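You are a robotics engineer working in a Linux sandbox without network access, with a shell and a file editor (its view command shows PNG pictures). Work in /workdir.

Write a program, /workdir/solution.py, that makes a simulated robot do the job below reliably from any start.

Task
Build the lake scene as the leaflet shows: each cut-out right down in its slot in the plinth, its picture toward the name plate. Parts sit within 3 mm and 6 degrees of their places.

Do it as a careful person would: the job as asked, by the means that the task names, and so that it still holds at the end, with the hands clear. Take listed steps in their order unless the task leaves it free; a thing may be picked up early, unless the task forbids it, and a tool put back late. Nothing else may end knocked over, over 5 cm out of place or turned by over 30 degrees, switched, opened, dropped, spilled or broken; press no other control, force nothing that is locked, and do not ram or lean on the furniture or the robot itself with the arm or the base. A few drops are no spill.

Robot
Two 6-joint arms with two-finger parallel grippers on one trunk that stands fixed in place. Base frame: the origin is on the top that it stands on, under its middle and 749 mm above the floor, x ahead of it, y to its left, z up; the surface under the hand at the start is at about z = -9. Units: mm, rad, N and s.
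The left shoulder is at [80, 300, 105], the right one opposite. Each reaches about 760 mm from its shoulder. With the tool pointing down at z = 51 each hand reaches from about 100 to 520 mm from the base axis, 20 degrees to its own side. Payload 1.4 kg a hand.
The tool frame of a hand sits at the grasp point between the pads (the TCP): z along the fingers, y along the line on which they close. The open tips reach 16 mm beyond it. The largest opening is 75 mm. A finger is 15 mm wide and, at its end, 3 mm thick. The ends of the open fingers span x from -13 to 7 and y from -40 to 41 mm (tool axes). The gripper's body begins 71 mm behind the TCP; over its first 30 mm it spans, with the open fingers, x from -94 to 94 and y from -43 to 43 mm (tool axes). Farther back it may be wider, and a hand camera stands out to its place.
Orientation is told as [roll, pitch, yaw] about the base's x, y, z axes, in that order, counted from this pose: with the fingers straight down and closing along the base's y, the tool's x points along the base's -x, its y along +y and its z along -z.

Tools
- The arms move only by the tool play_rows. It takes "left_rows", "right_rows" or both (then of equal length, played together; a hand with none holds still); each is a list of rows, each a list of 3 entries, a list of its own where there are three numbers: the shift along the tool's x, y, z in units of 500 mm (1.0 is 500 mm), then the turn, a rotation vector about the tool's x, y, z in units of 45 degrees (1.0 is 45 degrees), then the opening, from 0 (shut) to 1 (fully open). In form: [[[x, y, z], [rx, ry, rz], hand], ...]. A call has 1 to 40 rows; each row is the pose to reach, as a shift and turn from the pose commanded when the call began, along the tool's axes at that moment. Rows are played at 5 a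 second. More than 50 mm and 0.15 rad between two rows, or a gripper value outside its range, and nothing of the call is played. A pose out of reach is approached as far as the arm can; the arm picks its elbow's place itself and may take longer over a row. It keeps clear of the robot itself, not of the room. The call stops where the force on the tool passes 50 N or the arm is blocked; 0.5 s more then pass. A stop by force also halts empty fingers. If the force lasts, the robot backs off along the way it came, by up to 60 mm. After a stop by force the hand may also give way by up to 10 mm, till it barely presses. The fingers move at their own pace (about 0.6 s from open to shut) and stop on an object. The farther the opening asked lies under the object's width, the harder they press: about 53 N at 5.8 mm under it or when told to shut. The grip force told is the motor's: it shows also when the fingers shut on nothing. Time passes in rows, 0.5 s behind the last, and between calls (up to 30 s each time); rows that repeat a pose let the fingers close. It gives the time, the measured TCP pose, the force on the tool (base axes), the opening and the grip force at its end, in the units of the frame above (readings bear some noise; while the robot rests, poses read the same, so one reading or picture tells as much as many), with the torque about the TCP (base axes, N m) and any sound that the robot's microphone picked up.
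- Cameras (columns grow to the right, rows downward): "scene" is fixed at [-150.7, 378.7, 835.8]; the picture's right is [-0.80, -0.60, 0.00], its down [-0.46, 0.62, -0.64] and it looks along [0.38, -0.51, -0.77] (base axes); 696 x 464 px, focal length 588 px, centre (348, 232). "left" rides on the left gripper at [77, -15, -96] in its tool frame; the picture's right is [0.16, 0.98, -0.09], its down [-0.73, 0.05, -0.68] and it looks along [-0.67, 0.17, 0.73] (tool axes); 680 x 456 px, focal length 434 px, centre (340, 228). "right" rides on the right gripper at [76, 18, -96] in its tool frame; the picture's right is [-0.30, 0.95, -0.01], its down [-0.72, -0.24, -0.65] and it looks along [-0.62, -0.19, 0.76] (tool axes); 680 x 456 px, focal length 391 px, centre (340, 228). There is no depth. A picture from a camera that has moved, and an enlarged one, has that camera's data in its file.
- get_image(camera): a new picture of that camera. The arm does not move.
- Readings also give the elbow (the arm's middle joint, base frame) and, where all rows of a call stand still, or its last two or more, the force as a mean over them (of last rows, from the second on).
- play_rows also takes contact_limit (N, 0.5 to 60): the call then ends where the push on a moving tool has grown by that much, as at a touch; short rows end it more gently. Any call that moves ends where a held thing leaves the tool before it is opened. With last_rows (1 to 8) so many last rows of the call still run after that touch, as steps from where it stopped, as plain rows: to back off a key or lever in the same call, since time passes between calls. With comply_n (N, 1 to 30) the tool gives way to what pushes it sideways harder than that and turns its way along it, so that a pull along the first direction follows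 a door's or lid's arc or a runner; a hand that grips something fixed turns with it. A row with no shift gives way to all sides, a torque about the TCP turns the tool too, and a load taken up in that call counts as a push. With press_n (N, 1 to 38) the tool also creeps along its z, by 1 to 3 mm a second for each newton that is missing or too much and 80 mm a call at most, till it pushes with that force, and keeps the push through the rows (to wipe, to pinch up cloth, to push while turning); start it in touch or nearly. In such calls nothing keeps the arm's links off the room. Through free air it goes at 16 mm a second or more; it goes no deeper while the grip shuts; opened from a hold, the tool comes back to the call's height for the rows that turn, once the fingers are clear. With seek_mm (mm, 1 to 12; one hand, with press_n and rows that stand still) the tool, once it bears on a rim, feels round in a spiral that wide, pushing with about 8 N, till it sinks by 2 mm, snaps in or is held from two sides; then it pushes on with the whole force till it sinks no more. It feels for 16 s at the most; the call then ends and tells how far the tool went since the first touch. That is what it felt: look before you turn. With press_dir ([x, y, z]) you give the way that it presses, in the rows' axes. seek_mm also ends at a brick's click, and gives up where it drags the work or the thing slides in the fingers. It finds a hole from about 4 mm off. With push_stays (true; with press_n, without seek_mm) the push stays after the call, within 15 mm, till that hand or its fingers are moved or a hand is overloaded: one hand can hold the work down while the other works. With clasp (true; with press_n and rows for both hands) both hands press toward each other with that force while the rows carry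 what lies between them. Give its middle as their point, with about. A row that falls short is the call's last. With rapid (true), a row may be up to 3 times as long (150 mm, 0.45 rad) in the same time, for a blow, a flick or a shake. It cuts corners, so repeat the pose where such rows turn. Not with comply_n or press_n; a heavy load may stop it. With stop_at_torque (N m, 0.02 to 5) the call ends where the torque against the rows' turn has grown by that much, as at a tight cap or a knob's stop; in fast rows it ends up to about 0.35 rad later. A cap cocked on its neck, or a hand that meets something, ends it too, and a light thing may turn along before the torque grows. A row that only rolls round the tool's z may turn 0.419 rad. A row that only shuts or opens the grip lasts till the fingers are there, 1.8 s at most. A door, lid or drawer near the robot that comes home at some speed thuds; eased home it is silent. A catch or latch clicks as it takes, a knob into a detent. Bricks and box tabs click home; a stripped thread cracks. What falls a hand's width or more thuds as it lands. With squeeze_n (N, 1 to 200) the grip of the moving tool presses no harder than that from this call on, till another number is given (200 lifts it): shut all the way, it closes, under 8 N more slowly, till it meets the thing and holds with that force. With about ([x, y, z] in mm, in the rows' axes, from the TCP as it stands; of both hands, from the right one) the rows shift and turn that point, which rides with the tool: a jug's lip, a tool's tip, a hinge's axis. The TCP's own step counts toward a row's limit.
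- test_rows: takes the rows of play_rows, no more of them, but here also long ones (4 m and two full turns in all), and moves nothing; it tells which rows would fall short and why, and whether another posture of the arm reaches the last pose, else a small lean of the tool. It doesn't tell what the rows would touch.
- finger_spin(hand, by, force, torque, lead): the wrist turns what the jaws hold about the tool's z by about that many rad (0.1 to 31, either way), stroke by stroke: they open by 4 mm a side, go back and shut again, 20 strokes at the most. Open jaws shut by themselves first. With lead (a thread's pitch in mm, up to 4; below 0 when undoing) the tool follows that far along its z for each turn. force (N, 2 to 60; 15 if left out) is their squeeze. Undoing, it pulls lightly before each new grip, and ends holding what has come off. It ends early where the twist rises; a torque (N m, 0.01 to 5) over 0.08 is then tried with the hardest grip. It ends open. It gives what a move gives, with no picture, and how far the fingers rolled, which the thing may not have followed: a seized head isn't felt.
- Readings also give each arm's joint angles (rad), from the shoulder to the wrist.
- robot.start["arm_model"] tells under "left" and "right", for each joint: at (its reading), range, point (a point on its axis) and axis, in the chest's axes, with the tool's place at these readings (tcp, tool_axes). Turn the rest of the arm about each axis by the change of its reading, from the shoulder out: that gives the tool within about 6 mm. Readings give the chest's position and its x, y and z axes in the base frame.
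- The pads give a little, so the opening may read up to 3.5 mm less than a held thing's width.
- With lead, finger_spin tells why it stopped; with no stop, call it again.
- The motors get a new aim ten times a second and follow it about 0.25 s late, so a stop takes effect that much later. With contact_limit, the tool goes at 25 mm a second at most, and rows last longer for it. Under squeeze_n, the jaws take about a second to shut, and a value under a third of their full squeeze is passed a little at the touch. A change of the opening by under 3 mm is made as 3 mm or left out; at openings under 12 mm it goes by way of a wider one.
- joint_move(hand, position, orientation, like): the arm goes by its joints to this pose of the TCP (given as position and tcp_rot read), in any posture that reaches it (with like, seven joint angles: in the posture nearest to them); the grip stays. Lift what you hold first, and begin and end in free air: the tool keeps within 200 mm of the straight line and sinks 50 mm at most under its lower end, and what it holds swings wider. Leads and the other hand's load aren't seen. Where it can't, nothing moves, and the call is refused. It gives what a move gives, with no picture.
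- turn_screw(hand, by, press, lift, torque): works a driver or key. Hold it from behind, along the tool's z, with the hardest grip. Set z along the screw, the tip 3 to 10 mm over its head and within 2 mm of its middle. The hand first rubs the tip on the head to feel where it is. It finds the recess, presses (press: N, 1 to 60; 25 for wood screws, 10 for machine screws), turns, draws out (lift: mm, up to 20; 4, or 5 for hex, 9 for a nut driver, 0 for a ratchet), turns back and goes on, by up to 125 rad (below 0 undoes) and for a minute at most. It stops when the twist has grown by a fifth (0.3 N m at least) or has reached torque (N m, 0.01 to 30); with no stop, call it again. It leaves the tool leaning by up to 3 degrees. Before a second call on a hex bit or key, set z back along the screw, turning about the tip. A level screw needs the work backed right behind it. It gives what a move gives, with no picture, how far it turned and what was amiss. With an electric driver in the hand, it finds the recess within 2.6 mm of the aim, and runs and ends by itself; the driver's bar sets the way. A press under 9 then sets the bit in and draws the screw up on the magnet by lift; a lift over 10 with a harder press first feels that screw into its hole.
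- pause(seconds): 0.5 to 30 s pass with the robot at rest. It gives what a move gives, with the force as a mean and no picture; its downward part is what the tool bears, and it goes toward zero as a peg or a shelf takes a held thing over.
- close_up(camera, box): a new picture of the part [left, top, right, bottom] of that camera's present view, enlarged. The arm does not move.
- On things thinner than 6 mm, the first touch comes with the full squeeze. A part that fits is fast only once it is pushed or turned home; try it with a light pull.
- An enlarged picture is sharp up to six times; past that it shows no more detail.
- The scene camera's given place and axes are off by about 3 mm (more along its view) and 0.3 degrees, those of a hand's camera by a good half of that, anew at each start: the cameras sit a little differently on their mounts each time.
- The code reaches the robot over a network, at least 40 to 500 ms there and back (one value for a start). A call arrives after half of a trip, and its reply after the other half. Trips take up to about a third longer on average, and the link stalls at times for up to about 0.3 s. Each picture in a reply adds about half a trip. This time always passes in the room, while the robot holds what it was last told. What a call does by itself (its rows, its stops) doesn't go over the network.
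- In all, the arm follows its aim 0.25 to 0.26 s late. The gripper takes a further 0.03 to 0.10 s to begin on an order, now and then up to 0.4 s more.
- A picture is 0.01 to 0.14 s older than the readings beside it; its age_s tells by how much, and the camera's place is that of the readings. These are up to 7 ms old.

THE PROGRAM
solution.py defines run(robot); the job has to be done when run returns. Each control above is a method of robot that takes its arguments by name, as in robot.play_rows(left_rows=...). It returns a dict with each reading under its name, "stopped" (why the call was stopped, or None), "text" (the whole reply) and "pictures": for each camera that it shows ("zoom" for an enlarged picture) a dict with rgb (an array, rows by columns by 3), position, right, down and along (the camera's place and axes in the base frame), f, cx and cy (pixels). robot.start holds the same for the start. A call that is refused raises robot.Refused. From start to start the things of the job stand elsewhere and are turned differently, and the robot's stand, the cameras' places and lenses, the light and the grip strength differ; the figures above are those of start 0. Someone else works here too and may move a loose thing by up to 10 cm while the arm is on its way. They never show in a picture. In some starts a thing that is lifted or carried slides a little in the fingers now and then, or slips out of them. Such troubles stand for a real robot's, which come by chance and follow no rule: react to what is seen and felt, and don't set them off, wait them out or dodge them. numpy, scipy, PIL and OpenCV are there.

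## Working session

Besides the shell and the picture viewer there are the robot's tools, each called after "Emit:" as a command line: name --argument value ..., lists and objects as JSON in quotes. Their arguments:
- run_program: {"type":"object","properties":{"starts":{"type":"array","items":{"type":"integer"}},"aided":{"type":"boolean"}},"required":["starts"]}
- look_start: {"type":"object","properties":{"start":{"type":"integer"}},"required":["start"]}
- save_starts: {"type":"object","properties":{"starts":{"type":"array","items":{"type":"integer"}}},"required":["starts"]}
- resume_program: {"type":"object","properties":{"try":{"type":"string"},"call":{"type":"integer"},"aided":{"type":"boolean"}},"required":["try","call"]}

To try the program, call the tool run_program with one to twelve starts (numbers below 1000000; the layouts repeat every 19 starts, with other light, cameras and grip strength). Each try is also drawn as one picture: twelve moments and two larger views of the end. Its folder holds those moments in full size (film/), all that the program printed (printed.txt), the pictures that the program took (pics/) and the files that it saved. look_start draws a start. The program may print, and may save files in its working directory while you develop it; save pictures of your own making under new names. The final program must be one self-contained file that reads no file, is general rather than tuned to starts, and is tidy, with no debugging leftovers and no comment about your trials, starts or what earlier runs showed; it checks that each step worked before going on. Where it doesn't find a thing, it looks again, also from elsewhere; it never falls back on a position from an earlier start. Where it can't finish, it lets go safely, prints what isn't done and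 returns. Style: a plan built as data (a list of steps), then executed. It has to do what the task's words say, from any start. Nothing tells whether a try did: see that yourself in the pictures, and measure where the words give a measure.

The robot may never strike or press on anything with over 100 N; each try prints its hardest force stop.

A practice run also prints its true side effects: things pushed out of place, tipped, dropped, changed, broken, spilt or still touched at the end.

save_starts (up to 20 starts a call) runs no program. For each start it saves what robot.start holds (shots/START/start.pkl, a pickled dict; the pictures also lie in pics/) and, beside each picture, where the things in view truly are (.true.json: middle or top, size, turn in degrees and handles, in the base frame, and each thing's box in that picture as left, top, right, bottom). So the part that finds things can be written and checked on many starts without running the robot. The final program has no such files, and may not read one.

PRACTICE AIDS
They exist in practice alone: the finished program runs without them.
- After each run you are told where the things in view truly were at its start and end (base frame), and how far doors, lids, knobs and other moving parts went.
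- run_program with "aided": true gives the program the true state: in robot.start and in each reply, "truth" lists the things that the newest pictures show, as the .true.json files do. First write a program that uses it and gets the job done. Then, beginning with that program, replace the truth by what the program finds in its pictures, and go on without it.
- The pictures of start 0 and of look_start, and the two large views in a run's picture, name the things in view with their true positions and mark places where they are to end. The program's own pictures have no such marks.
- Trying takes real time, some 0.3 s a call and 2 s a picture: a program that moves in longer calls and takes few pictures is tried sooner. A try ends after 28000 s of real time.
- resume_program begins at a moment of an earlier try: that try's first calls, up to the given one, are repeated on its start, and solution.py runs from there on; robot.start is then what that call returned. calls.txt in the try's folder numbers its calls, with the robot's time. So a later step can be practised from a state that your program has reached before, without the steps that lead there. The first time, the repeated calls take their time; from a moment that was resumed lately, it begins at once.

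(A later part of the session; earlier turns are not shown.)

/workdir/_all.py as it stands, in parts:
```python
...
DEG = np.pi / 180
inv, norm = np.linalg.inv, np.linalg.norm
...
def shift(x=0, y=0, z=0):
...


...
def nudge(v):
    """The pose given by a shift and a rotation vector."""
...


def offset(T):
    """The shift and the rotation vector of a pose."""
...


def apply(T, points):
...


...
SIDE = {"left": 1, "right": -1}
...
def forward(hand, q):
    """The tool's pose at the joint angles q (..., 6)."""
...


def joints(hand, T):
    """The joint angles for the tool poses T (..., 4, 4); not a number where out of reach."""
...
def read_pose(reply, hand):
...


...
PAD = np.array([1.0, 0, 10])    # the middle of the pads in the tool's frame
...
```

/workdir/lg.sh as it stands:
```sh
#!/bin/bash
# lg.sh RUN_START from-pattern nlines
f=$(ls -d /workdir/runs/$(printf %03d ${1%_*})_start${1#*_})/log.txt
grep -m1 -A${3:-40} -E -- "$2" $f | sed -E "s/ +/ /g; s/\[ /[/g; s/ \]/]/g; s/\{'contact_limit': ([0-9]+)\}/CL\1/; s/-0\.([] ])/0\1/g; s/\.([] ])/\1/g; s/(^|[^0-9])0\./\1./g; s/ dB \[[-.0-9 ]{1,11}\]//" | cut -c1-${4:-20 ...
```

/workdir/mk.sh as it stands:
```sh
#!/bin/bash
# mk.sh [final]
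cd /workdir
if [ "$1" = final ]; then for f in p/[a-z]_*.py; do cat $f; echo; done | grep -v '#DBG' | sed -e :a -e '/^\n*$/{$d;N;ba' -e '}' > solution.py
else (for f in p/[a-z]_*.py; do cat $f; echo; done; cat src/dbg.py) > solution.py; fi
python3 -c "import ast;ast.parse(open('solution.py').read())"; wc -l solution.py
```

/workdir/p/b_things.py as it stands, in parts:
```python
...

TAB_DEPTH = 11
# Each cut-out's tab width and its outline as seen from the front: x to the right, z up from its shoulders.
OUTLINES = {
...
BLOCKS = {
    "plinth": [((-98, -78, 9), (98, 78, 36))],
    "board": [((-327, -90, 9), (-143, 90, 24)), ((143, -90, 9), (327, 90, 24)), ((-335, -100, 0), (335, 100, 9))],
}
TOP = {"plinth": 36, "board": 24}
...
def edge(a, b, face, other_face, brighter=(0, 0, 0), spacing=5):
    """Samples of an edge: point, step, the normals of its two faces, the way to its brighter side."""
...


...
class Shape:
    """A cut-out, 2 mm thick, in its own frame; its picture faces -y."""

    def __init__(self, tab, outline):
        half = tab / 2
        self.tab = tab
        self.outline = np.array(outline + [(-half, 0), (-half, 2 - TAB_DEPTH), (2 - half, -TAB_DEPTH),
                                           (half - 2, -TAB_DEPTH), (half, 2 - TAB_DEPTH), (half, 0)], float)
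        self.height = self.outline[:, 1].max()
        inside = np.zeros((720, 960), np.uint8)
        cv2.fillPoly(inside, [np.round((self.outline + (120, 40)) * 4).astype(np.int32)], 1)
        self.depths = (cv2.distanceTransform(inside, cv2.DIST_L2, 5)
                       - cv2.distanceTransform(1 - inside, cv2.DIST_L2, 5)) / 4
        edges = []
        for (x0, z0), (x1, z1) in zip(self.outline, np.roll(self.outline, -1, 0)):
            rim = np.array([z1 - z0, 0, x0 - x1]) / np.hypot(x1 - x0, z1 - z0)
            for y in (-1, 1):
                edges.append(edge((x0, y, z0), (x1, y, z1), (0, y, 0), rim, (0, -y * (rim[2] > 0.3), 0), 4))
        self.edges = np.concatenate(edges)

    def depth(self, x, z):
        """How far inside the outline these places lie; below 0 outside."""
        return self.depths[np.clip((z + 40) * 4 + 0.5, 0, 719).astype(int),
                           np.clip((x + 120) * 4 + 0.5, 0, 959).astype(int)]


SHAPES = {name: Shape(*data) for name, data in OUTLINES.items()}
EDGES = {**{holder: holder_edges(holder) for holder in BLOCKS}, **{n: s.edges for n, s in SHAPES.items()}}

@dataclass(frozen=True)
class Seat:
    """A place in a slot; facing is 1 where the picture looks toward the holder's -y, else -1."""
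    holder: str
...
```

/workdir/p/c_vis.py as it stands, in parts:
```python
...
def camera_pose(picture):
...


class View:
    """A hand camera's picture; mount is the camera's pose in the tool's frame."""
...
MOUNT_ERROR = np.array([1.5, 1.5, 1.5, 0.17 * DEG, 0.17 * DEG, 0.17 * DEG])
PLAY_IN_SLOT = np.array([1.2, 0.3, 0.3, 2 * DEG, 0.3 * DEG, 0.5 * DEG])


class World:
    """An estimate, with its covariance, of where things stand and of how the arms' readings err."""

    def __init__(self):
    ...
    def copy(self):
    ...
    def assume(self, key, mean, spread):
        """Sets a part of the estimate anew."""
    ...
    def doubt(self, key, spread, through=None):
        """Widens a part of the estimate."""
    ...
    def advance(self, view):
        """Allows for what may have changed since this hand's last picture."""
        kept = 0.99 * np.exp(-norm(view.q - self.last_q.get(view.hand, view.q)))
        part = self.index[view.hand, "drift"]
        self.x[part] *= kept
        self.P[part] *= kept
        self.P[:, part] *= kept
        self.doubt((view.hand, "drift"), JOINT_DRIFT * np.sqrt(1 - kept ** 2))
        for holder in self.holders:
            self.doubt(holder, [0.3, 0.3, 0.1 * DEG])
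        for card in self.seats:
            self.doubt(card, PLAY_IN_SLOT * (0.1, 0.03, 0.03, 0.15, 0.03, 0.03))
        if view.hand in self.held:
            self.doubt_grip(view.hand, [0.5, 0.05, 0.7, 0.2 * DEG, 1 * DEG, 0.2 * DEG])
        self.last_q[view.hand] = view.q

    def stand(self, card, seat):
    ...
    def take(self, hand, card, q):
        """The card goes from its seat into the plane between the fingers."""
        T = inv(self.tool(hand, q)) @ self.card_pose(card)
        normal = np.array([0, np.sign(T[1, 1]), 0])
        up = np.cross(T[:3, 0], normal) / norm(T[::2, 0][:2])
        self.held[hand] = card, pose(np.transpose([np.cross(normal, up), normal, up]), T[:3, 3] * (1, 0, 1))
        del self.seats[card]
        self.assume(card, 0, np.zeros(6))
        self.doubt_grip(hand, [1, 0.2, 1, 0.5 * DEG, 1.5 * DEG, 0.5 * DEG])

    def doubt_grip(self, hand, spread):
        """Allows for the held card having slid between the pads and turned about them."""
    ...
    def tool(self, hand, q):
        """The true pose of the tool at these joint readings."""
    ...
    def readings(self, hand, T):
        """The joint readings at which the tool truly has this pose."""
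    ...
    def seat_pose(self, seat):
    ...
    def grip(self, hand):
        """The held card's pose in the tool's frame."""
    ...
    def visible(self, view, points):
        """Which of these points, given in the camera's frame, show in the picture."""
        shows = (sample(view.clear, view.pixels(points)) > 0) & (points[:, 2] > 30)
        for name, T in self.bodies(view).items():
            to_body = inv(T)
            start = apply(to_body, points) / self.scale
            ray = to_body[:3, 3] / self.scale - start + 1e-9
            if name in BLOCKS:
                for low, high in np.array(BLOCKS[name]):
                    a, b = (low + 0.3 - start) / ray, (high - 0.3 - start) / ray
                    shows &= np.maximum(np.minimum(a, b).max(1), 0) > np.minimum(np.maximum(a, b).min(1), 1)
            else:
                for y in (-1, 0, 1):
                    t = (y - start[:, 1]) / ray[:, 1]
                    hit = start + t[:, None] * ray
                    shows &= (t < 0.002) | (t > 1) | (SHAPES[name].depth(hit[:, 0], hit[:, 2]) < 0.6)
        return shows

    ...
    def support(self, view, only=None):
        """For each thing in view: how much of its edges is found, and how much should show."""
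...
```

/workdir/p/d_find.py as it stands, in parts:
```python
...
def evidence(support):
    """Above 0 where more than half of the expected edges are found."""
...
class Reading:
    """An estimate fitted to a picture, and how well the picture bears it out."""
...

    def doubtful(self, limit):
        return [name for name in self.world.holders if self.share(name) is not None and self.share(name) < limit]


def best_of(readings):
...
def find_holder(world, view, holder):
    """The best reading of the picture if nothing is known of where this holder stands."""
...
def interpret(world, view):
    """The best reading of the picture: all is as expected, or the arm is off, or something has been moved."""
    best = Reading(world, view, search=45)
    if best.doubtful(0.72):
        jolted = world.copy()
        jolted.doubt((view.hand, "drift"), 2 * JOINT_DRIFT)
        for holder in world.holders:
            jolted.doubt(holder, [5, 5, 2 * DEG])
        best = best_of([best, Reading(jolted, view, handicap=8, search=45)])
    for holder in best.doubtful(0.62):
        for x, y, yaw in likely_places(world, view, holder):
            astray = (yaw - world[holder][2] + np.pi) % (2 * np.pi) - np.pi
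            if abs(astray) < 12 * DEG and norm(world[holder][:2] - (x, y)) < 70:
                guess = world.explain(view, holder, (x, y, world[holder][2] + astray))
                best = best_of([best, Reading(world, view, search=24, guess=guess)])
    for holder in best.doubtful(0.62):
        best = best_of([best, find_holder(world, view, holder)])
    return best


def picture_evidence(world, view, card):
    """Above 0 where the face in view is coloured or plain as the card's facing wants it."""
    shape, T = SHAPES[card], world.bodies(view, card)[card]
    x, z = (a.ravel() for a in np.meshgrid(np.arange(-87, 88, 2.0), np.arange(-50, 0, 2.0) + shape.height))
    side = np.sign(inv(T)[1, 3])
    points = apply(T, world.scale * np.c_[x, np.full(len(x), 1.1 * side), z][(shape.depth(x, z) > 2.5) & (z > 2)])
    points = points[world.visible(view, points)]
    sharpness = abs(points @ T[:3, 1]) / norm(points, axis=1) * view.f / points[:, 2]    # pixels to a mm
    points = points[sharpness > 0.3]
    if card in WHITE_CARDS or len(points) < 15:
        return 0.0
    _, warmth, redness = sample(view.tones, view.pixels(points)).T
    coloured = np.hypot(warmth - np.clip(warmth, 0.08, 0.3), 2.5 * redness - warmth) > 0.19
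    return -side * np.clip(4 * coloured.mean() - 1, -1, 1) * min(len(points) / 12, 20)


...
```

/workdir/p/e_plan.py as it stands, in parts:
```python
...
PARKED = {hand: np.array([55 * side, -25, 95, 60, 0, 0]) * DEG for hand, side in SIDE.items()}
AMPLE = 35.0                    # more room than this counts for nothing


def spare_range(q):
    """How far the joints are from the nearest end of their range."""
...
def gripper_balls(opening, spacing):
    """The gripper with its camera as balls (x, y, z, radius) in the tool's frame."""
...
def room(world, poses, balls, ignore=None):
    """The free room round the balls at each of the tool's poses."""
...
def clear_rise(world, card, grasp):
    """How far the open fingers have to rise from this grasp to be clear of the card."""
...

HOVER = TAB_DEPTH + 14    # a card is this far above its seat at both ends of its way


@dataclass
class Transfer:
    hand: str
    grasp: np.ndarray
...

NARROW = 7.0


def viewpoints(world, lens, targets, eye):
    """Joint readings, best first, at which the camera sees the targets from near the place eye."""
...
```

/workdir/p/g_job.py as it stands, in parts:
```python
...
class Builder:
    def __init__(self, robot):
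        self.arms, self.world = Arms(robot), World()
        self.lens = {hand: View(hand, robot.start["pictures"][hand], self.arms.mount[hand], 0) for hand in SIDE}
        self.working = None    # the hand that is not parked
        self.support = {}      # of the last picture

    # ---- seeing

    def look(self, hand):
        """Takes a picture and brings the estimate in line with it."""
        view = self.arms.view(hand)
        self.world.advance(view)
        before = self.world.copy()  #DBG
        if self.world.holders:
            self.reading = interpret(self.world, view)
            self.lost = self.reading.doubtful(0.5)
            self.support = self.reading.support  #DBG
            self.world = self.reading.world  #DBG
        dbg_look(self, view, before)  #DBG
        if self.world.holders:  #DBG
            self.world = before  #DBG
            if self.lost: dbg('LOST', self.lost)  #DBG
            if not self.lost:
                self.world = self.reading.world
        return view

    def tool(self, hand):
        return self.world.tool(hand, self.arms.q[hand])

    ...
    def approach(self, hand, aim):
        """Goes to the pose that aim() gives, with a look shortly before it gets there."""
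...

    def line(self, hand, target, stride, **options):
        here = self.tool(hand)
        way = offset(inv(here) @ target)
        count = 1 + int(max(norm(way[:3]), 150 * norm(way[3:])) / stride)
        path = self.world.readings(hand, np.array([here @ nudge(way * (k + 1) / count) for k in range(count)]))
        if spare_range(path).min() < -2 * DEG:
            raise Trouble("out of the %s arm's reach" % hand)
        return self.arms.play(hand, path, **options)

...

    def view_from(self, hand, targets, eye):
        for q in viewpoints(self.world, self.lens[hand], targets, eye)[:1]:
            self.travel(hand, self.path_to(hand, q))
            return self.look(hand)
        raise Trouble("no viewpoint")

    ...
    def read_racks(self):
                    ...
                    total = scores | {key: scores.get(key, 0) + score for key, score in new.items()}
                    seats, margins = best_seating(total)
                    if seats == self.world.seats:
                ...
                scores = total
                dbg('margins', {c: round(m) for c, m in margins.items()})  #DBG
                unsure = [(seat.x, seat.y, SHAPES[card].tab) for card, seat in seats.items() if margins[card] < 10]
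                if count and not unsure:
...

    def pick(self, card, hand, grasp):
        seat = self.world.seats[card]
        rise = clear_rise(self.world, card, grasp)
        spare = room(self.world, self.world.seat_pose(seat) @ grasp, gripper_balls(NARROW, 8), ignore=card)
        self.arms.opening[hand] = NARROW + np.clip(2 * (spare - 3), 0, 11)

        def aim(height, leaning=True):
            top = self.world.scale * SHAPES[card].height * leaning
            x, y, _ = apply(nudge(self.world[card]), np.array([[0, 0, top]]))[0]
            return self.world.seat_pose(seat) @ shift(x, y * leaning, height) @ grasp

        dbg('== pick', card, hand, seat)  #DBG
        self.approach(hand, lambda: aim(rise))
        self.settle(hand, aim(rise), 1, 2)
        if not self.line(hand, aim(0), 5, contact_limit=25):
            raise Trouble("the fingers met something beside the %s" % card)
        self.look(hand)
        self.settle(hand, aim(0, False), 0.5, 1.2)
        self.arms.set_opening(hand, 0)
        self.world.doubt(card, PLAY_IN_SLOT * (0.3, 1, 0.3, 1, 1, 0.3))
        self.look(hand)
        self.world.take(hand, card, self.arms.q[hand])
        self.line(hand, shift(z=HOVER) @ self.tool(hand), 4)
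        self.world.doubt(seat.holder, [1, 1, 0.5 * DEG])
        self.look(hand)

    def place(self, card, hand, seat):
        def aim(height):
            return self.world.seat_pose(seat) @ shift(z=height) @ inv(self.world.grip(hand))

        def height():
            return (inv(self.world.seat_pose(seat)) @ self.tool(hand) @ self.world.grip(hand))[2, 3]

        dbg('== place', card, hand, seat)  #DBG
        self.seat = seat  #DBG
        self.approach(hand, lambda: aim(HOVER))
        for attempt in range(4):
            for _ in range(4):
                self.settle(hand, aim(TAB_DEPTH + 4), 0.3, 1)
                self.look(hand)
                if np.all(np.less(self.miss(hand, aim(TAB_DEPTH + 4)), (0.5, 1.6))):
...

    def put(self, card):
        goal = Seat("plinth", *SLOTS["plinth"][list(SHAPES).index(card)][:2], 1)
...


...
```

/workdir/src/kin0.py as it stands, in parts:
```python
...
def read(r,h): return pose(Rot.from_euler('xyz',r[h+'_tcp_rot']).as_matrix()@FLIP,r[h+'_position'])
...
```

```bash
cd /workdir && python3 - <<'E'
import re
def sub(f,a,b,n=1):
    s=open(f).read();assert a in s,(f,a);open(f,'w').write(s.replace(a,b) if n==0 else s.replace(a,b,n))
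f='p/b_things.py'
sub(f,'TAB_DEPTH = 11\n','TAB_DEPTH, HALF_THICK = 11, 1.18\n')
sub(f,'"""A cut-out, 2 mm thick, in its own frame;','"""A cut-out in its own frame;')
sub(f,'''                edges.append(edge((x0, y, z0), (x1, y, z1), (0, y, 0), rim, (0, -y * (rim[2] > 0.3), 0), 4))''',
'''                edges.append(edge((x0, y * HALF_THICK, z0), (x1, y * HALF_THICK, z1), (0, y, 0), rim,
                                  brighter=(0, -y * (rim[2] > 0.3), 0), spacing=4))''')
sub(f,'''        self.height = self.outline[:, 1].max()
''','''        self.tab_corners = np.array([(-half, 0, -TAB_DEPTH), (half, 0, -TAB_DEPTH)])
        self.height = self.outline[:, 1].max()
''')
f='p/c_vis.py'
sub(f,'for y in (-1, 0, 1):\n                    t =','for y in (-HALF_THICK, 0, HALF_THICK):\n                    t =')
sub(f,'[0.5, 0.05, 0.7, 0.2 * DEG, 1 * DEG, 0.2 * DEG]','[0.05, 0.05, 0.05, 0.2 * DEG, 0.05 * DEG, 0.2 * DEG]')
sub(f,'[1, 0.2, 1, 0.5 * DEG, 1.5 * DEG, 0.5 * DEG]','[0.5, 0.2, 0.3, 0.5 * DEG, 0.3 * DEG, 0.5 * DEG]')
sub(f,'''0.3 * DEG, 0.5 * DEG])


class World''','''0.3 * DEG, 0.5 * DEG])
HALF_SEATED = np.array([2, 0.5, 4, 3 * DEG, 3 * DEG, 0.5 * DEG])
SLIP = np.array([3, 0.1, 4, 0.3 * DEG, 5 * DEG, 0.3 * DEG])


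class World''')
f='p/d_find.py'
sub(f,'1.1 * side','1.1 * HALF_THICK * side')
sub(f,'''    def doubtful(self, limit):''','''    def refitted(self, view, card):
        """The better of this reading and one in which the card has tipped in its slot or slid in the fingers."""
        trial = self.world.copy()
        if card in trial.seats:
            trial.assume(card, 0, PLAY_IN_SLOT)
        else:
            trial.assume(card, trial[card].copy(), np.zeros(6))
            trial.doubt_grip(view.hand, SLIP)
        handicap = evidence(self.support) - self.score + 2
        return best_of([self, Reading(trial, view, handicap, only=card, search=40)])

    def doubtful(self, limit):''')
sub(f,'''        best = best_of([best, find_holder(world, view, holder)])
''','''        best = best_of([best, find_holder(world, view, holder)])
    for card in sorted(best.support.keys() & SHAPES.keys()):
        found, expected = best.support[card]
        if expected > 10 and found < (0.65 if card in world.seats else 0.8) * expected:
            best = best.refitted(view, card)
''')
f='p/e_plan.py'
sub(f,'''AMPLE = 35.0                    # more room than this counts for nothing
''','''AMPLE = 35.0              # more room than this counts for nothing
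HOVER = TAB_DEPTH + 14    # a card is this far above its seat at both ends of its way
NARROW = 7.0              # the opening that frees a card
''')
sub(f,'''

HOVER = TAB_DEPTH + 14    # a card is this far above its seat at both ends of its way


@dataclass''','''

@dataclass''')
sub(f,'''NARROW = 7.0


''','')
E
cat > p/f_arms.py <<'E'

# ---------------------------------------------------------------- moving and looking

class Trouble(Exception):
    """A step did not go as planned."""


class Arms:
    """Moves the arms by their joint readings and takes pictures."""

    def __init__(self, robot):
        self.robot, self.reply = robot, robot.start
        self.opening = {hand: self.width(hand) for hand in SIDE}
        self.q = {hand: joints(hand, read_pose(self.reply, hand)) for hand in SIDE}
        self.rest = dict(self.q)    # where the present command would bring a free arm to rest
        self.mount = {hand: inv(read_pose(self.reply, hand)) @ camera_pose(self.reply["pictures"][hand])
                      for hand in SIDE}

    def width(self, hand):
        return self.reply[hand + "_width"]

    def play(self, hand, path, learn=1.0, **options):
        """One row for each set of joint readings. Tells whether all of them were played.

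        The share learn of the miss at the end is made up for in later moves; the rest is scatter or a touch."""
        steps = [offset(T) for T in inv(forward(hand, self.rest[hand])) @ forward(hand, path)]
        rows = [[(step[:3] / 500).tolist(), (step[3:] / (45 * DEG)).tolist(), min(self.opening[hand] / 75, 1)]
                for step in steps]
        self.reply = self.robot.play_rows(**{hand + "_rows": rows}, **options)
        self.q[hand] = joints(hand, read_pose(self.reply, hand))
        self.rest[hand] = path[-1] + (1 if self.reply["stopped"] else learn) * (self.q[hand] - path[-1])
        return not self.reply["stopped"]

    def follow(self, hand, path, stride=40.0, **options):
        """Follows a closely spaced path, at most stride mm a row and slower toward its ends."""
        marks = apply(forward(hand, path), np.vstack([np.zeros(3), np.eye(3)]))
        moved = norm(np.diff(marks[:, 0], axis=0), axis=1)
        turned = norm(np.diff(marks[:, 1:] - marks[:, :1], axis=0), axis=(1, 2)) / np.sqrt(2)
        gone = np.r_[0, np.cumsum(np.maximum(moved, 320 * turned))]
        pace = np.minimum(stride, 8 + 0.5 * np.minimum(gone, gone[-1] - gone))
        count = np.r_[0, np.cumsum(np.diff(gone) / np.minimum(pace[1:], pace[:-1]))]
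        ticks = np.linspace(0, count[-1], int(count[-1]) + 2)[1:]
        rows = np.transpose([np.interp(ticks, count, angles) for angles in np.transpose(path)])
        return all(self.play(hand, part, **options) for part in np.array_split(rows, 1 + len(rows) // 22))

    def set_opening(self, hand, opening, **options):
        self.opening[hand] = opening
        self.play(hand, [self.rest[hand]] * 3, learn=0, **options)

    def view(self, hand):
        picture = self.robot.get_image(camera=hand)["pictures"][hand]
        view = View(hand, picture, self.mount[hand], self.width(hand))
        self.q[hand] = view.q
        return view
E
python3 - <<'E'
s=open('/workdir/p/g_job.py').read()
a=s.index('    def look(self, hand):');b=s.index('    def tool(self, hand):')
s=s[:a]+'''    def look(self, hand):
        """Takes a picture and brings the estimate in line with it, if the two can be matched."""
        view = self.arms.view(hand)
        self.world.advance(view)
        if self.world.holders:
            self.reading = interpret(self.world, view)
            self.lost = self.reading.doubtful(0.5)
            if not self.lost:
                self.world = self.reading.world
        return view

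'''+s[b:]
s=s.replace('''        self.support = {}      # of the last picture
''','''        self.reading = None    # of the last picture
        self.lost = []         # the holders that it should have shown and did not
''')
a=s.index('    def line(self');b=s.index('    def view_from(self')
s=s[:a]+'''    def move(self, hand, poses, learn, **options):
        path = self.world.readings(hand, np.array(poses))
        if spare_range(path).min() < -2 * DEG:
            raise Trouble("out of the %s arm's reach" % hand)
        return self.arms.play(hand, path, learn, **options)

    def line(self, hand, target, stride, learn=0.6, **options):
        here = self.world.tool(hand, self.arms.rest[hand])
        way = offset(inv(here) @ target)
        count = 1 + int(max(norm(way[:3]), 150 * norm(way[3:])) / stride)
        return self.move(hand, [here @ nudge(way * (k + 1) / count) for k in range(count)], learn, **options)

    def miss(self, hand, target):
        """How far the fingers, or the corners of the held card's tab, are off: across and in the card's plane."""
        points = np.array([(-30, 0, 0), (30, 0, 0), (0, 0, 30.0)])
        if hand in self.world.held:
            points = apply(self.world.grip(hand), SHAPES[self.world.held[hand][0]].tab_corners)
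        off = apply(inv(target) @ self.tool(hand), points) - points
        return np.array([abs(off[:, 1]).max(), norm(off[:, ::2], axis=1).max()])

    def settle(self, hand, target, tolerance=(0.8, 1.6)):
        """Corrects the command until the readings show the tool at the target."""
        for _ in range(4):
            self.line(hand, target, 6)
            if np.all(self.miss(hand, target) < tolerance):
                break

'''+s[b:]
s=s.replace("                dbg('margins', {c: round(m) for c, m in margins.items()})  #DBG\n","")
a=s.index('    def pick(self');b=s.index('    def put(self')
s=s[:a]+'''    def pick(self, card, hand, grasp):
        seat = self.world.seats[card]
        rise = clear_rise(self.world, card, grasp)
        spare = room(self.world, self.world.seat_pose(seat) @ grasp, gripper_balls(NARROW, 8), ignore=card)
        self.arms.opening[hand] = NARROW + np.clip(2 * (spare - 3), 0, 11)

        def aim(height, leaning=True):
            top = self.world.scale * SHAPES[card].height * leaning
            x, y, _ = apply(nudge(self.world[card]), np.array([[0, 0, top]]))[0]
            return self.world.seat_pose(seat) @ shift(x, y * leaning, height) @ grasp

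        self.approach(hand, lambda: aim(rise))
        self.settle(hand, aim(rise), (1.2, 2.5))
        if not self.line(hand, aim(0), 5, contact_limit=25):
            raise Trouble("the fingers met something beside the %s" % card)
        self.look(hand)
        self.settle(hand, aim(0, False))
        self.arms.set_opening(hand, 0)
        self.world.doubt(card, PLAY_IN_SLOT * (0.3, 1, 0.3, 1, 1, 0.3))
        self.look(hand)
        self.world.take(hand, card, self.arms.q[hand])
        self.line(hand, shift(z=HOVER) @ self.tool(hand), 4)
        self.world.doubt(seat.holder, [1, 1, 0.5 * DEG])
        self.look(hand)

    def tab_heights(self, hand, seat):
        """How far each end of the held card's tab is above the bottom of the seat's slot."""
        corners = self.world.scale * SHAPES[self.world.held[hand][0]].tab_corners
        return (apply(inv(self.world.seat_pose(seat)) @ self.tool(hand) @ self.world.grip(hand), corners)
                - corners)[:, 2]

    def place(self, card, hand, seat):
        def aim(height, x=0, y=0):
            return self.world.seat_pose(seat) @ shift(x, y, height) @ inv(self.world.grip(hand))

        def height():
            return self.tab_heights(hand, seat).mean()

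        rim = self.world.scale * TAB_DEPTH
        self.approach(hand, lambda: aim(HOVER))
        for x in (0, 0, 2.5, -2.5, 5, -5):
            self.settle(hand, aim(rim + 5, x))
            self.look(hand)
            self.settle(hand, aim(rim + 2.5, x))
            self.line(hand, aim(rim - 4.5, x), 2, learn=0)
            for y in (1.5, 3):
                if height() > rim - 2.5:
                    self.move(hand, [aim(rim - 4.5, x, k * y) for k in (0.5, 1, 0.3, -0.3, -1, -0.5, 0)], learn=0)
            if height() < rim - 2:
                self.line(hand, aim(-2.5), 3, learn=0)
                if height() > 1.2:
                    self.move(hand, [aim(-4, *xy) for xy in ((1.5, 0), (0, 1), (-1.5, 0), (0, -1), (0, 0))], learn=0)
                if height() < 2.5:
                    break
            self.line(hand, aim(rim + 7, x), 4, learn=0)
            self.world.doubt(seat.holder, [2, 2, 1 * DEG])
            self.look(hand)
        else:
            raise Trouble("the %s does not enter its slot" % card)
        self.world.doubt(seat.holder, [1, 1, 0.5 * DEG])
        self.line(hand, aim(0), 4, learn=0)
        self.look(hand)
        above = aim(clear_rise(self.world, card, inv(self.world.grip(hand))))
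        self.arms.set_opening(hand, NARROW)
        self.world.stand(card, seat)
        self.line(hand, above, 8)
        self.inspect(card, hand)

    def inspect(self, card, hand):
        """Looks at the card from before its face. Tells whether it stands right down in its slot."""
        seat = self.world.seat_pose(self.world.seats[card])
        corners = self.world.scale * SHAPES[card].tab_corners
        self.world.assume(card, 0, HALF_SEATED)
        self.view_from(hand, apply(seat, self.world.scale * EDGES[card][::7, 0]), (seat @ (0, -140, 220, 1))[:3])
        return (apply(nudge(self.world[card]), corners) - corners)[:, 2]

'''+s[b:]
open('/workdir/p/g_job.py','w').write(s)
E
cat > src/dbg.py <<'E'

import pickle as _pk, traceback as _tb, time as _tm
np.set_printoptions(precision=1,suppress=True,linewidth=220)
_LOG=[];_LOOKS=[];_S=dict(n=0,truth={},B=None,seat=None,pic=None)
def dbg(*a): _LOG.append(' '.join(str(x) for x in a))
_U=np.array([1,1,1,DEG,DEG,DEG])
def _o(T): return offset(T)/_U
class _Proxy:
    def __init__(s,r): s.r=r;s.start=r.start;s.Refused=r.Refused
    def __getattr__(s,k):
        def f(**a):
            _S['n']+=1;r=getattr(s.r,k)(**a)
            if k=='get_image':
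                _S['pic']=r['pictures'][a['camera']];_S['truth']={}
                for t in r.get('truth') or []:
                    n=t['name'];_S['truth']['plinth' if 'plinth' in n else 'board' if 'board' in n else n.split()[0] if 'cut-out' in n else n]=t
            return r
        return f
def _at(h):
    B=_S['B'];w=B.world
    if h in w.held and _S['seat']:
        e=_o(inv(w.seat_pose(_S['seat']))@B.tool(h)@w.grip(h))
        if norm(e[:3])<40: return f' at {e}'
    return ''
_play=Arms.play
def _p(A,h,path,learn=1.0,**opt):
    ok=_play(A,h,path,learn,**opt);r=A.reply;T=forward(h,path[-1]);M=forward(h,A.q[h])
    snd=[l for l in r['text'].split('\n') if 'sound' in l.lower() or 'heard' in l.lower()]
    dbg(f"  c{_S['n']} {h[0]} n{len(path)} t{r['t']:.0f}",_at(h) or f'lag {_o(inv(T)@M)[:3]}','F',np.round(r[h+'_wrist_force']),'w',r[h+'_width'],opt or '',('STOP '+r['stopped']) if r['stopped'] else '',*snd)
    return ok
Arms.play=_p
def _ws(w):
    d=dict(w.copy().__dict__);d['seats']={c:(s.holder,s.x,s.y,s.facing) for c,s in w.seats.items()};return d
def _terr(w,c,T):
    t=_S['truth'].get(c)
    if not t: return ''
    o=SHAPES[c].outline;m=(o.max(0)+o.min(0))/2*w.scale
    return f" true{apply(inv(T),np.array([t['centre']],float))[0]-(m[0],0,m[1])}t{t['tilt']}"
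_look=Builder.look
def _l(B,h,*a,**k):
    _S['B']=B;before=B.world.copy()
    try: return _look(B,h,*a,**k)
    finally:
        w=B.world;pic=dict(_S['pic']);pic['rgb']=cv2.imencode('.jpg',pic['rgb'],[1,93,cv2.IMWRITE_JPEG_SAMPLING_FACTOR,cv2.IMWRITE_JPEG_SAMPLING_FACTOR_444])[1]
        s=' '.join(f'{k[:4]}:{a/b:.2f}/{b:.0f}' for k,(a,b) in sorted(B.reading.support.items()) if b>8 and (k in BLOCKS or k==_S.get('card') or a<.55*b)) if B.reading else ''
        if h in w.held:
            c=w.held[h][0];s+=f' | grip {w[c]/_U}'+_terr(w,c,B.tool(h)@w.grip(h))
        for k in BLOCKS:
            d=(w[k]-before[k])/[1,1,DEG]
            if abs(d).max()>.6: s+=f' d{k[0].upper()} {d}'
            t=_S['truth'].get(k)
            if t and k in w.holders and norm(w[k][:2]-t['centre'][:2])>25: s+=f' WRONG {k} {w[k][:2]-t["centre"][:2]}'
        dbg(f" L{len(_LOOKS)} c{_S['n']}",s,('LOST '+str(B.lost)) if B.lost else '')
        _LOOKS.append(dict(args=(h,pic,B.arms.mount[h],B.arms.width(h)),before=_ws(before),after=_ws(w),truth=_S['truth']))
Builder.look=_l
def _wrap(name):
    f=getattr(Builder,name)
    def g(B,*a):
        _S['B']=B;x=''
        if name=='pick':
            _S['card']=a[0];_S['seat']=B.world.seats.get(a[0]);x=f"{_S['seat']} pad{apply(a[2],PAD[None])[0][::2]} lean{np.arcsin(a[2][2,0])/DEG:.0f}"
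        if name=='place': _S['seat']=a[2];x=a[2]
        if name!='inspect': dbg('==',name,*a[:2],x)
        try: r=f(B,*a)
        except Trouble as e: dbg('TROUBLE',name,e);raise
        if name=='inspect':
            w=B.world;c=a[0];t=_S['truth'];x=''
            if c in w.seats and c in t and w.seats[c].holder in t:
                p=t[w.seats[c].holder];v=w.copy();v[w.seats[c].holder][:]=p['centre'][:2]+[p['yaw']*DEG];v['table'][:]=p['foot_top_z'][1]-w.scale*TOP[w.seats[c].holder];x=_terr(w,c,v.seat_pose(w.seats[c]))
            dbg('== seen',c,r,w[c]/_U,x)
        return r
    setattr(Builder,name,g)
for _n in('pick','place','inspect','raise_hands','find_holders','read_racks'): _wrap(_n)
_run=run
def run(robot):
    t=_tm.process_time()
    try: _run(_Proxy(robot))
    except Exception: dbg(_tb.format_exc());print(_tb.format_exc()[-200:])
    dbg('cpu',_tm.process_time()-t)
    open('log.txt','w').write('\n'.join(_LOG)+'\n');_pk.dump(_LOOKS,open('looks.pkl','wb'))
E
./mk.sh
```

```text
1298 solution.py
```

Emit:
run_program --starts '[5,0,13,16]' --aided true

```text
start 5: the program ran to its end; ended at 497 s after 340 calls; force stops 0; side effects: none; picture: runs/018_start5/film.png
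truly, at the start (base frame, mm): slotted plinth middle [271.0, -109.0, 17.0], turned 171.0 degrees; sky cut-out middle [368.0, -327.0, 72.0], turned -95.0 degrees; mountain cut-out middle [410.0, 140.0, 56.0], turned -95.0 degrees; hill cut-out middle [319.0, -323.0, 39.0], turned -95.0 degrees; maple cut-out middle [359.0, 96.0, 60.0], turned -95.0 degrees; pine cut-out middle [366.0, 193.0, 55.0], turned 85.0 degrees; lake cut-out middle [314.0, 149.0, 26.0], turned 85.0 degrees; boat cut-out middle [228.0, -269.0, 44.0], turned 85.0 degrees; swan cut-out middle [271.0, 199.0, 34.0], turned -95.0 degrees; reed cut-out middle [266.0, -368.0, 34.0], turned 85.0 degrees; tent cut-out middle [262.0, 108.0, 29.0], turned 85.0 degrees; lake scene work board middle [316.0, -87.0, 6.0], turned -95.0 degrees; lake scene leaflet middle [586.0, -81.0, 136.0], turned -100.0 degrees
truly, at the end (base frame, mm): slotted plinth middle [270.0, -109.0, 17.0], turned 171.0 degrees; sky cut-out middle [259.0, -174.0, 84.0], turned 171.0 degrees; mountain cut-out middle [263.0, -150.0, 68.0], turned 170.0 degrees; hill cut-out middle [267.0, -130.0, 51.0], turned 171.0 degrees; maple cut-out middle [328.0, -118.0, 72.0], turned 171.0 degrees; pine cut-out middle [207.0, -98.0, 68.0], turned 170.0 degrees; lake cut-out middle [274.0, -88.0, 38.0], turned 170.0 degrees; boat cut-out middle [297.0, -71.0, 56.0], turned 170.0 degrees; swan cut-out middle [250.0, -63.0, 46.0], turned 171.0 degrees; reed cut-out middle [342.0, -57.0, 46.0], turned 171.0 degrees; tent cut-out middle [222.0, -37.0, 41.0], turned 171.0 degrees; label middle [47.0, -755.0, 70.0], turned -95.0 degrees; label feeder middle [95.0, -760.0, 32.0], turned -95.0 degrees

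start 0: the program ran to its end; ended at 239 s after 121 calls; force stops 0; side effects: scene peaks is still touched; picture: runs/018_start0/film.png
truly, at the start (base frame, mm): slotted plinth middle [229.0, -66.0, 12.0], turned -27.0 degrees; sky cut-out middle [351.0, -268.0, 63.0], turned -85.0 degrees; mountain cut-out middle [305.0, -272.0, 49.0], turned 95.0 degrees; hill cut-out middle [309.0, 167.0, 33.0], turned 95.0 degrees; maple cut-out middle [270.0, 119.0, 53.0], turned -85.0 degrees; pine cut-out middle [260.0, 210.0, 48.0], turned 95.0 degrees; lake cut-out middle [220.0, 159.0, 20.0], turned 95.0 degrees; boat cut-out middle [212.0, -239.0, 37.0], turned 95.0 degrees; swan cut-out middle [171.0, 198.0, 28.0], turned -85.0 degrees; reed cut-out middle [265.0, -323.0, 28.0], turned 95.0 degrees; tent cut-out middle [179.0, 113.0, 23.0], turned 95.0 degrees; lake scene leaflet middle [535.0, -71.0, 121.0], turned -78.0 degrees; lake scene work board middle [262.0, -57.0, 2.0], turned -85.0 degrees
truly, at the end (base frame, mm): slotted plinth middle [229.0, -66.0, 12.0], turned -27.0 degrees; sky cut-out middle [256.0, -14.0, 75.0], turned -27.0 degrees; mountain cut-out middle [243.0, -30.0, 76.0], turned -27.0 degrees; hill cut-out middle [309.0, 167.0, 33.0], turned 95.0 degrees; maple cut-out middle [271.0, 119.0, 53.0], turned -85.0 degrees; pine cut-out middle [260.0, 210.0, 48.0], turned 95.0 degrees; lake cut-out middle [220.0, 159.0, 20.0], turned 95.0 degrees; boat cut-out middle [212.0, -239.0, 37.0], turned 95.0 degrees; swan cut-out middle [171.0, 198.0, 28.0], turned -85.0 degrees; reed cut-out middle [265.0, -323.0, 28.0], turned 95.0 degrees; tent cut-out middle [179.0, 113.0, 23.0], turned 95.0 degrees; lake scene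 work board middle [262.0, -57.0, 2.0], turned -85.0 degrees; lake scene leaflet middle [535.0, -71.0, 121.0], turned -78.0 degrees
n g
    try: r=f(B,*a)
           ~^^^^^^
  File "solution.py", line 1182, in place
    raise Trouble("the %s does not enter its slot" % card)
<run_path>.Trouble: the mountain does not enter its slot

start 13: the program ran to its end; ended at 106 s after 35 calls; force stops 0; side effects: none; picture: runs/018_start13/film.png
truly, at the start (base frame, mm): slotted plinth middle [268.0, -57.0, 18.0], turned -104.0 degrees; sky cut-out middle [339.0, -310.0, 69.0], turned -96.0 degrees; mountain cut-out middle [380.0, 128.0, 54.0], turned 84.0 degrees; hill cut-out middle [292.0, -306.0, 38.0], turned 84.0 degrees; maple cut-out middle [332.0, 87.0, 58.0], turned -96.0 degrees; pine cut-out middle [340.0, 179.0, 54.0], turned 84.0 degrees; lake cut-out middle [291.0, 137.0, 26.0], turned 84.0 degrees; swan cut-out middle [250.0, 184.0, 33.0], turned -96.0 degrees; reed cut-out middle [243.0, -348.0, 33.0], turned 84.0 degrees; tent cut-out middle [242.0, 99.0, 29.0], turned 84.0 degrees; lake scene work board middle [292.0, -84.0, 8.0], turned -96.0 degrees; lake scene leaflet middle [573.0, -5.0, 129.0], turned -110.0 degrees
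truly, at the end (base frame, mm): slotted plinth middle [268.0, -57.0, 18.0], turned -104.0 degrees; sky cut-out middle [339.0, -310.0, 69.0], turned -96.0 degrees; mountain cut-out middle [380.0, 128.0, 54.0], turned 84.0 degrees; hill cut-out middle [292.0, -306.0, 38.0], turned 84.0 degrees; maple cut-out middle [332.0, 87.0, 58.0], turned -96.0 degrees; pine cut-out middle [340.0, 179.0, 54.0], turned 84.0 degrees; lake cut-out middle [291.0, 137.0, 26.0], turned 84.0 degrees; boat cut-out middle [207.0, -255.0, 43.0], turned 84.0 degrees; swan cut-out middle [250.0, 184.0, 33.0], turned -96.0 degrees; reed cut-out middle [243.0, -348.0, 33.0], turned 84.0 degrees; tent cut-out middle [242.0, 99.0, 29.0], turned 84.0 degrees; lake scene work board middle [292.0, -84.0, 8.0], turned -96.0 degrees; lake scene leaflet middle [573.0, -5.0, 129.0], turned -110.0 degrees
~^^^^^^
  File "solution.py", line 1088, in get_bearings
    raise Trouble("the %s hand's camera does not find the plinth" % hand)
<run_path>.Trouble: the right hand's camera does not find the plinth

start 16: the program ran to its end; ended at 105 s after 39 calls; force stops 0; side effects: none; picture: runs/018_start16/film.png
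truly, at the start (base frame, mm): slotted plinth middle [273.0, -158.0, 16.0], turned -97.0 degrees; sky cut-out middle [333.0, -387.0, 70.0], turned -96.0 degrees; mountain cut-out middle [283.0, -382.0, 54.0], turned 84.0 degrees; hill cut-out middle [378.0, 78.0, 37.0], turned 84.0 degrees; maple cut-out middle [328.0, 35.0, 59.0], turned -96.0 degrees; pine cut-out middle [336.0, 132.0, 54.0], turned 84.0 degrees; lake cut-out middle [283.0, 88.0, 24.0], turned 84.0 degrees; boat cut-out middle [193.0, -327.0, 43.0], turned 84.0 degrees; swan cut-out middle [241.0, 138.0, 32.0], turned -96.0 degrees; reed cut-out middle [231.0, -426.0, 33.0], turned 84.0 degrees; tent cut-out middle [231.0, 48.0, 28.0], turned 84.0 degrees; mat cleaner bottle middle [532.0, 254.0, 63.0], turned 19.0 degrees; brush pot middle [87.0, -624.0, 41.0], turned 61.0 degrees; label feeder middle [54.0, -817.0, 31.0], turned -96.0 degrees; label middle [7.0, -812.0, 69.0], turned -96.0 degrees; lake scene leaflet middle [537.0, -284.0, 132.0], turned -99.0 degrees
truly, at the end (base frame, mm): slotted plinth middle [273.0, -158.0, 16.0], turned -97.0 degrees; sky cut-out middle [333.0, -387.0, 70.0], turned -96.0 degrees; mountain cut-out middle [283.0, -382.0, 54.0], turned 84.0 degrees; hill cut-out middle [378.0, 78.0, 37.0], turned 84.0 degrees; maple cut-out middle [328.0, 35.0, 59.0], turned -96.0 degrees; pine cut-out middle [336.0, 132.0, 54.0], turned 84.0 degrees; lake cut-out middle [283.0, 88.0, 24.0], turned 84.0 degrees; boat cut-out middle [193.0, -327.0, 43.0], turned 84.0 degrees; swan cut-out middle [241.0, 138.0, 32.0], turned -96.0 degrees; reed cut-out middle [231.0, -426.0, 33.0], turned 84.0 degrees; tent cut-out middle [231.0, 48.0, 28.0], turned 84.0 degrees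; lake scene leaflet middle [537.0, -284.0, 132.0], turned -99.0 degrees; lake scene work board middle [283.0, -147.0, 5.0], turned -96.0 degrees; brush pot middle [87.0, -624.0, 41.0], turned 61.0 degrees
)
    ~~~~~~~~~~~~~~~~~~~~~~^^^^^^^^^^^^
  File "solution.py", line 1205, in put
    raise Trouble("no way to bring the %s to its slot" % card)
<run_path>.Trouble: no way to bring the sky to its slot
```

```bash
cd /workdir; sed -i 's/Seat(holder=//' lg.sh; sed -i "s/| cut -c1/| sed -E \"s\/Seat\\\\(holder=\/(\/; s\/facing=\/f\/\" | cut -c1/" lg.sh; grep -E '^==|cpu|TROUB|LOST' runs/018_start5/log.txt | sed -E 's/ +/ /g;s/Seat\(holder=//' | grep -v place; ./lg.sh 18_0 '== pick mountain' 400 170 | tail -75 | head -48
```

```text
== raise_hands 
== find_holders 
== read_racks 
== pick sky right 'board', x=235, y=72, facing=1) pad[ -8. 105.2] lean-8
== seen sky [0.5 0.2] [0.3 0. 0.4 1. 0.2 0.1] true[ 1.3 -1.1 0.5]t1
== pick mountain right 'board', x=-235, y=72, facing=1) pad[32. 67.1] lean-32
== seen mountain [-0.9 -1.2] [ 0.1 0.2 -1. -0.1 0.1 -0.1] true[ 1.5 -0.1 0.7]t0
== pick hill right 'board', x=235, y=24, facing=1) pad[-8. 37.7] lean-8
== seen hill [0.1 0.6] [-0.3 0.2 0.3 0.3 -0.3 -0. ] true[0.7 0.5 0.6]t0
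== pick maple right 'board', x=-187, y=24, facing=1) pad[ 0. 80.4] lean-24
== seen maple [0.8 0.6] [ 0.1 -0.6 0.7 0.1 0.3 0.1] true[ 0.9 -0. 0.3]t0
== pick pine left 'board', x=-285, y=24, facing=-1) pad[-6. 42.8] lean16
== seen pine [0.1 0.1] [ 0.4 -0. 0.1 -0.1 -0. -0.1] true[ 1.3 -0.9 0.6]t0
== pick lake left 'board', x=-235, y=-24, facing=-1) pad[15.9 12.4] lean-16
== seen lake [0.2 0.1] [-0.5 0.3 0.2 1.1 0.1 -0.1] true[ 0.3 -0.3 0.8]t0
== pick boat right 'board', x=190, y=-72, facing=-1) pad[ 3. 30.9] lean8
== seen boat [-0.2 -0.7] [ 0.9 -0.1 -0.5 -0.8 0.9 0. ] true[0.7 0.3 0.6]t0
== pick swan left 'board', x=-280, y=-72, facing=1) pad[ 9. 12.6] lean-8
== seen swan [1.3 0.9] [-0.2 -0. 1.1 0.2 0.9 0. ] true[ 0.3 -0.4 0.7]t0
== pick reed right 'board', x=285, y=-24, facing=-1) pad[ 6. 13.] lean0
== seen reed [-0.3 -0.1] [ 1. 0. -0.2 -0.4 -0.4 -0. ] true[-0.3 0.2 0.5]t0
== pick tent left 'board', x=-190, y=-72, facing=-1) pad[ 0. 19.9] lean-8
== seen tent [0.4 0.5] [ 0.2 0. 0.5 0.7 -0.1 -0. ] true[-0.9 -0.8 0.5]t0
cpu 27.807169477
 L22 c66 boar:.74/76 moun:.77/55 plin:.83/209 | grip [-.5 .9 1.5 .5 .9 -.2] true[1.3 6 -8]t5 dP [-.7 .1 .1] 
 c67 r n6 t152 at [.5 .5 24.8 .3 -.1 -.1] F [-1 0 1] w 1.0 
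 L23 c68 boar:.78/145 moun:.89/54 plin:.80/190 | grip [-.7 1.1 1.4 .8 1 -.2] true[4.8 4.8 -7.2]t1 
 c69 r n2 t155 at [0 -.1 15.6 -.1 .1 0] F [2 3 2] w 1.0 
 L24 c70 boar:.79/143 moun:.83/54 plin:.80/183 | grip [-1 1.1 1.4 .8 1.2 -.1] true[4.2 4.9 -7.1]t2 
 c71 r n1 t157 at [-1 -.1 13.7 -.2 .3 .2] F [0 -1 1] w 1.0 
 c72 r n1 t158 at [-1.2 -.7 12.8 -.3 .2 .3] F [-1 -2 5] w 1.0 
 c73 r n1 t160 at [-.9 -.4 13.1 0 .1 -.1] F [1 2 2] w 1.0 
 c74 r n4 t161 at [-.1 -.8 10.4 .1 0 -.2] F [2 -1 13] w 1.0 
 c75 r n7 t164 at [0 -.8 10 .4 0 -.2] F [0 -3 11] w 1.0 
 c76 r n7 t167 at [.3 -.8 9.9 .3 -.1 -.2] F [-2 -2 12] w 1.0 
 c77 r n3 t168 at [1 .9 15.9 .2 -.2 -.2] F [-2 -1 -1] w 1.0 
 L25 c78 boar:.79/141 moun:.86/54 plin:.75/192 | grip [-1.3 1.2 1.7 .8 1.4 -.2] true[3.7 4.6 -6.6]t1 
 c79 r n1 t171 at [.5 1.3 15.1 .1 0 -.2] F [0 0 1] w 1.0 
 c80 r n1 t172 at [.5 .5 14.9 0 -.2 -.2] F [2 1 0] w 1.0 
 L26 c81 boar:.78/140 moun:.86/54 plin:.76/193 | grip [-1.5 1.1 1.8 .8 1.6 -.2] true[4.5 4.6 -7]t1 
 c82 r n1 t174 at [.1 -.3 13 -.1 .2 .2] F [2 1 0] w 1.0 
 c83 r n4 t176 at [0 -1 10.4 .1 -.1 .2] F [4 -2 14] w 1.0 
 c84 r n7 t178 at [.1 -.9 9.8 .2 -.1 .3] F [0 -2 10] w 1.0 
 c85 r n7 t181 at [0 -.5 9.8 .3 -.1 .1] F [-2 -3 12] w 1.0 
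 c86 r n3 t183 at [.1 .1 16.9 -.1 -.2 .3] F [0 -1 -1] w 1.0 
 L27 c87 boar:.79/145 moun:.87/54 plin:.76/193 | grip [-1.7 1.1 2 .8 1.8 -.2] true[3.7 4.8 -6.9]t1 
 c88 r n1 t185 at [1.7 -.3 15.3 -.2 0 .1] F [0 0 1] w 1.0 
 L28 c89 boar:.79/145 moun:.88/54 plin:.76/193 | grip [-1.9 1.1 2.1 .8 2 -.2] true[2.6 4.9 -6.6]t1 dP [.7 -.4 -.1] 
 c90 r n1 t187 at [2.8 0 12.4 .1 -.1 .2] F [-2 -1 0] w 1.0 
 c91 r n4 t189 at [1.8 0 10.4 .5 .1 -.2] F [2 0 14] w 1.0 
 c92 r n7 t192 at [1.6 0 10.2 .4 .1 -.1] F [0 -3 12] w 1.0 
 c93 r n7 t194 at [1.7 0 10.1 .7 0 -.1] F [-2 -3 11] w 1.0 
 c94 r n3 t196 at [2.3 .1 16.5 .2 .1 -.2] F [-1 -2 -1] w 1.0 
 L29 c95 boar:.79/137 moun:.90/54 plin:.74/194 | grip [-2 1.1 2.2 .8 2.1 -.2] true[3.8 4.4 -6.5]t1 dP [-.7 .3 .1] 
 c96 r n2 t198 at [-3.1 .1 14.6 .1 .1 -.2] F [2 1 1] w 1.0 
 L30 c97 boar:.78/143 moun:.88/54 plin:.79/188 | grip [-2.2 1.1 2.3 .8 2.3 -.2] true[4.1 5.1 -6.5]t1 
 c98 r n1 t200 at [-1.5 -.1 12.9 0 -.2 0] F [0 -2 0] w 1.0 
 c99 r n4 t202 at [-1.3 -.5 9.9 .4 -.2 0] F [2 1 16] w 1.0 
 c100 r n7 t205 at [-1.4 -.5 10 .4 -.3 0] F [-1 -3 9] w 1.0 
 c101 r n7 t208 at [-1.3 -.5 10 .4 -.3 0] F [-2 -2 9] w 1.0 
 c102 r n3 t209 at [-1.7 .4 17.2 .2 -.3 .2] F [-2 -3 -2] w 1.0 
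 L31 c103 boar:.77/146 moun:.89/54 plin:.73/192 | grip [-2.3 1.2 2.5 .9 2.4 -.3] true[3.2 4.4 -6.3]t1 
 c104 r n2 t212 at [4.9 .1 15.9 .1 -.1 0] F [-1 0 0] w 1.0 
 L32 c105 boar:.78/143 moun:.89/54 plin:.76/196 | grip [-2.5 1.2 2.6 .9 2.5 -.3] true[3.2 4.6 -6]t1 dP [.7 -.4 -.1] 
 c106 r n1 t214 at [4.6 .4 13.2 .1 0 0] F [0 0 1] w 1.0 
 c107 r n4 t216 at [5.3 -.7 10.2 .3 0 0] F [0 2 15] w 1.0 
 c108 r n7 t218 at [5.3 -.7 10.3 .4 0 .1] F [-1 -1 11] w 1.0 
 c109 r n7 t221 at [5.6 -.8 10.1 .4 -.1 .1] F [-2 -4 12] w 1.0 
 c110 r n3 t222 at [5.1 .2 16.8 0 0 .2] F [-2 -3 -2] w 1.0 
 L33 c111 boar:.79/137 moun:.89/54 plin:.74/198 | grip [-2.6 1.2 2.7 .9 2.7 -.3] true[3.2 4.9 -6.7]t1 
 c112 r n2 t225 at [-4.8 -.7 14.1 -.2 -.1 .1] F [1 1 -1] w 1.0 
 c113 r n1 t226 at [-4.9 -.7 14.1 -.2 .1 .1] F [2 0 0] w 1.0 
```

```bash
cd /workdir && ./lg.sh 18_13 '== find' 60 | grep -v '^ c' | head -14; ./lg.sh 18_16 '== find' 60 | grep -v '^ c' | head -16
```

```text
== find_holders 
 L0 c7 
 L1 c10 plin:.91/290 dP [3.7 4 0] 
 L2 c13 plin:.91/290 
 L3 c18 plin:.91/290 
 L4 c20 plin:.81/279 dP [-9.6 5.5 -1.3] 
== read_racks 
 L5 c23 boar:.78/229 plin:.77/321 dP [.3 -1.1 -.3] 
 L6 c25 boar:.87/140 plin:.95/58 dP [-1.9 .5 .1] 
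 L7 c29 boar:.58/82 plin:.71/247 dP [5.8 -3.7 0] 
 L8 c32 boar:.76/183 plin:.73/306 dP [6.8 -2.4 .2] 
 L9 c35 boar:.70/240 plin:.75/288 dP [6.5 -4.1 .1] 
TROUBLE read_racks the right hand's camera does not find the plinth
Traceback (most recent call last):
== find_holders 
 L0 c7 
 L1 c10 plin:.92/253 dP [.5 10.4 1.4] 
 L2 c13 plin:.92/253 
 L3 c16 plin:.92/251 dP [3.5 5.5 1.1] 
 L4 c20 plin:.92/251 
 L5 c22 plin:.92/251 
 L6 c25 plin:.92/251 
 L7 c27 plin:.94/286 dP [-10.1 -10.5 -1.3] 
== read_racks 
 L8 c29 boar:.79/156 plin:.93/188 dP [-.5 .7 0] 
 L9 c31 boar:.95/96 dP [-.7 .3 .1] 
 L10 c35 boar:.71/143 plin:.88/212 dP [5.8 .4 .3] 
 L11 c37 boar:.55/103 plin:.92/154 
 L12 c39 boar:.75/166 dP [.9 -.2 .1] 
Traceback (most recent call last):
```

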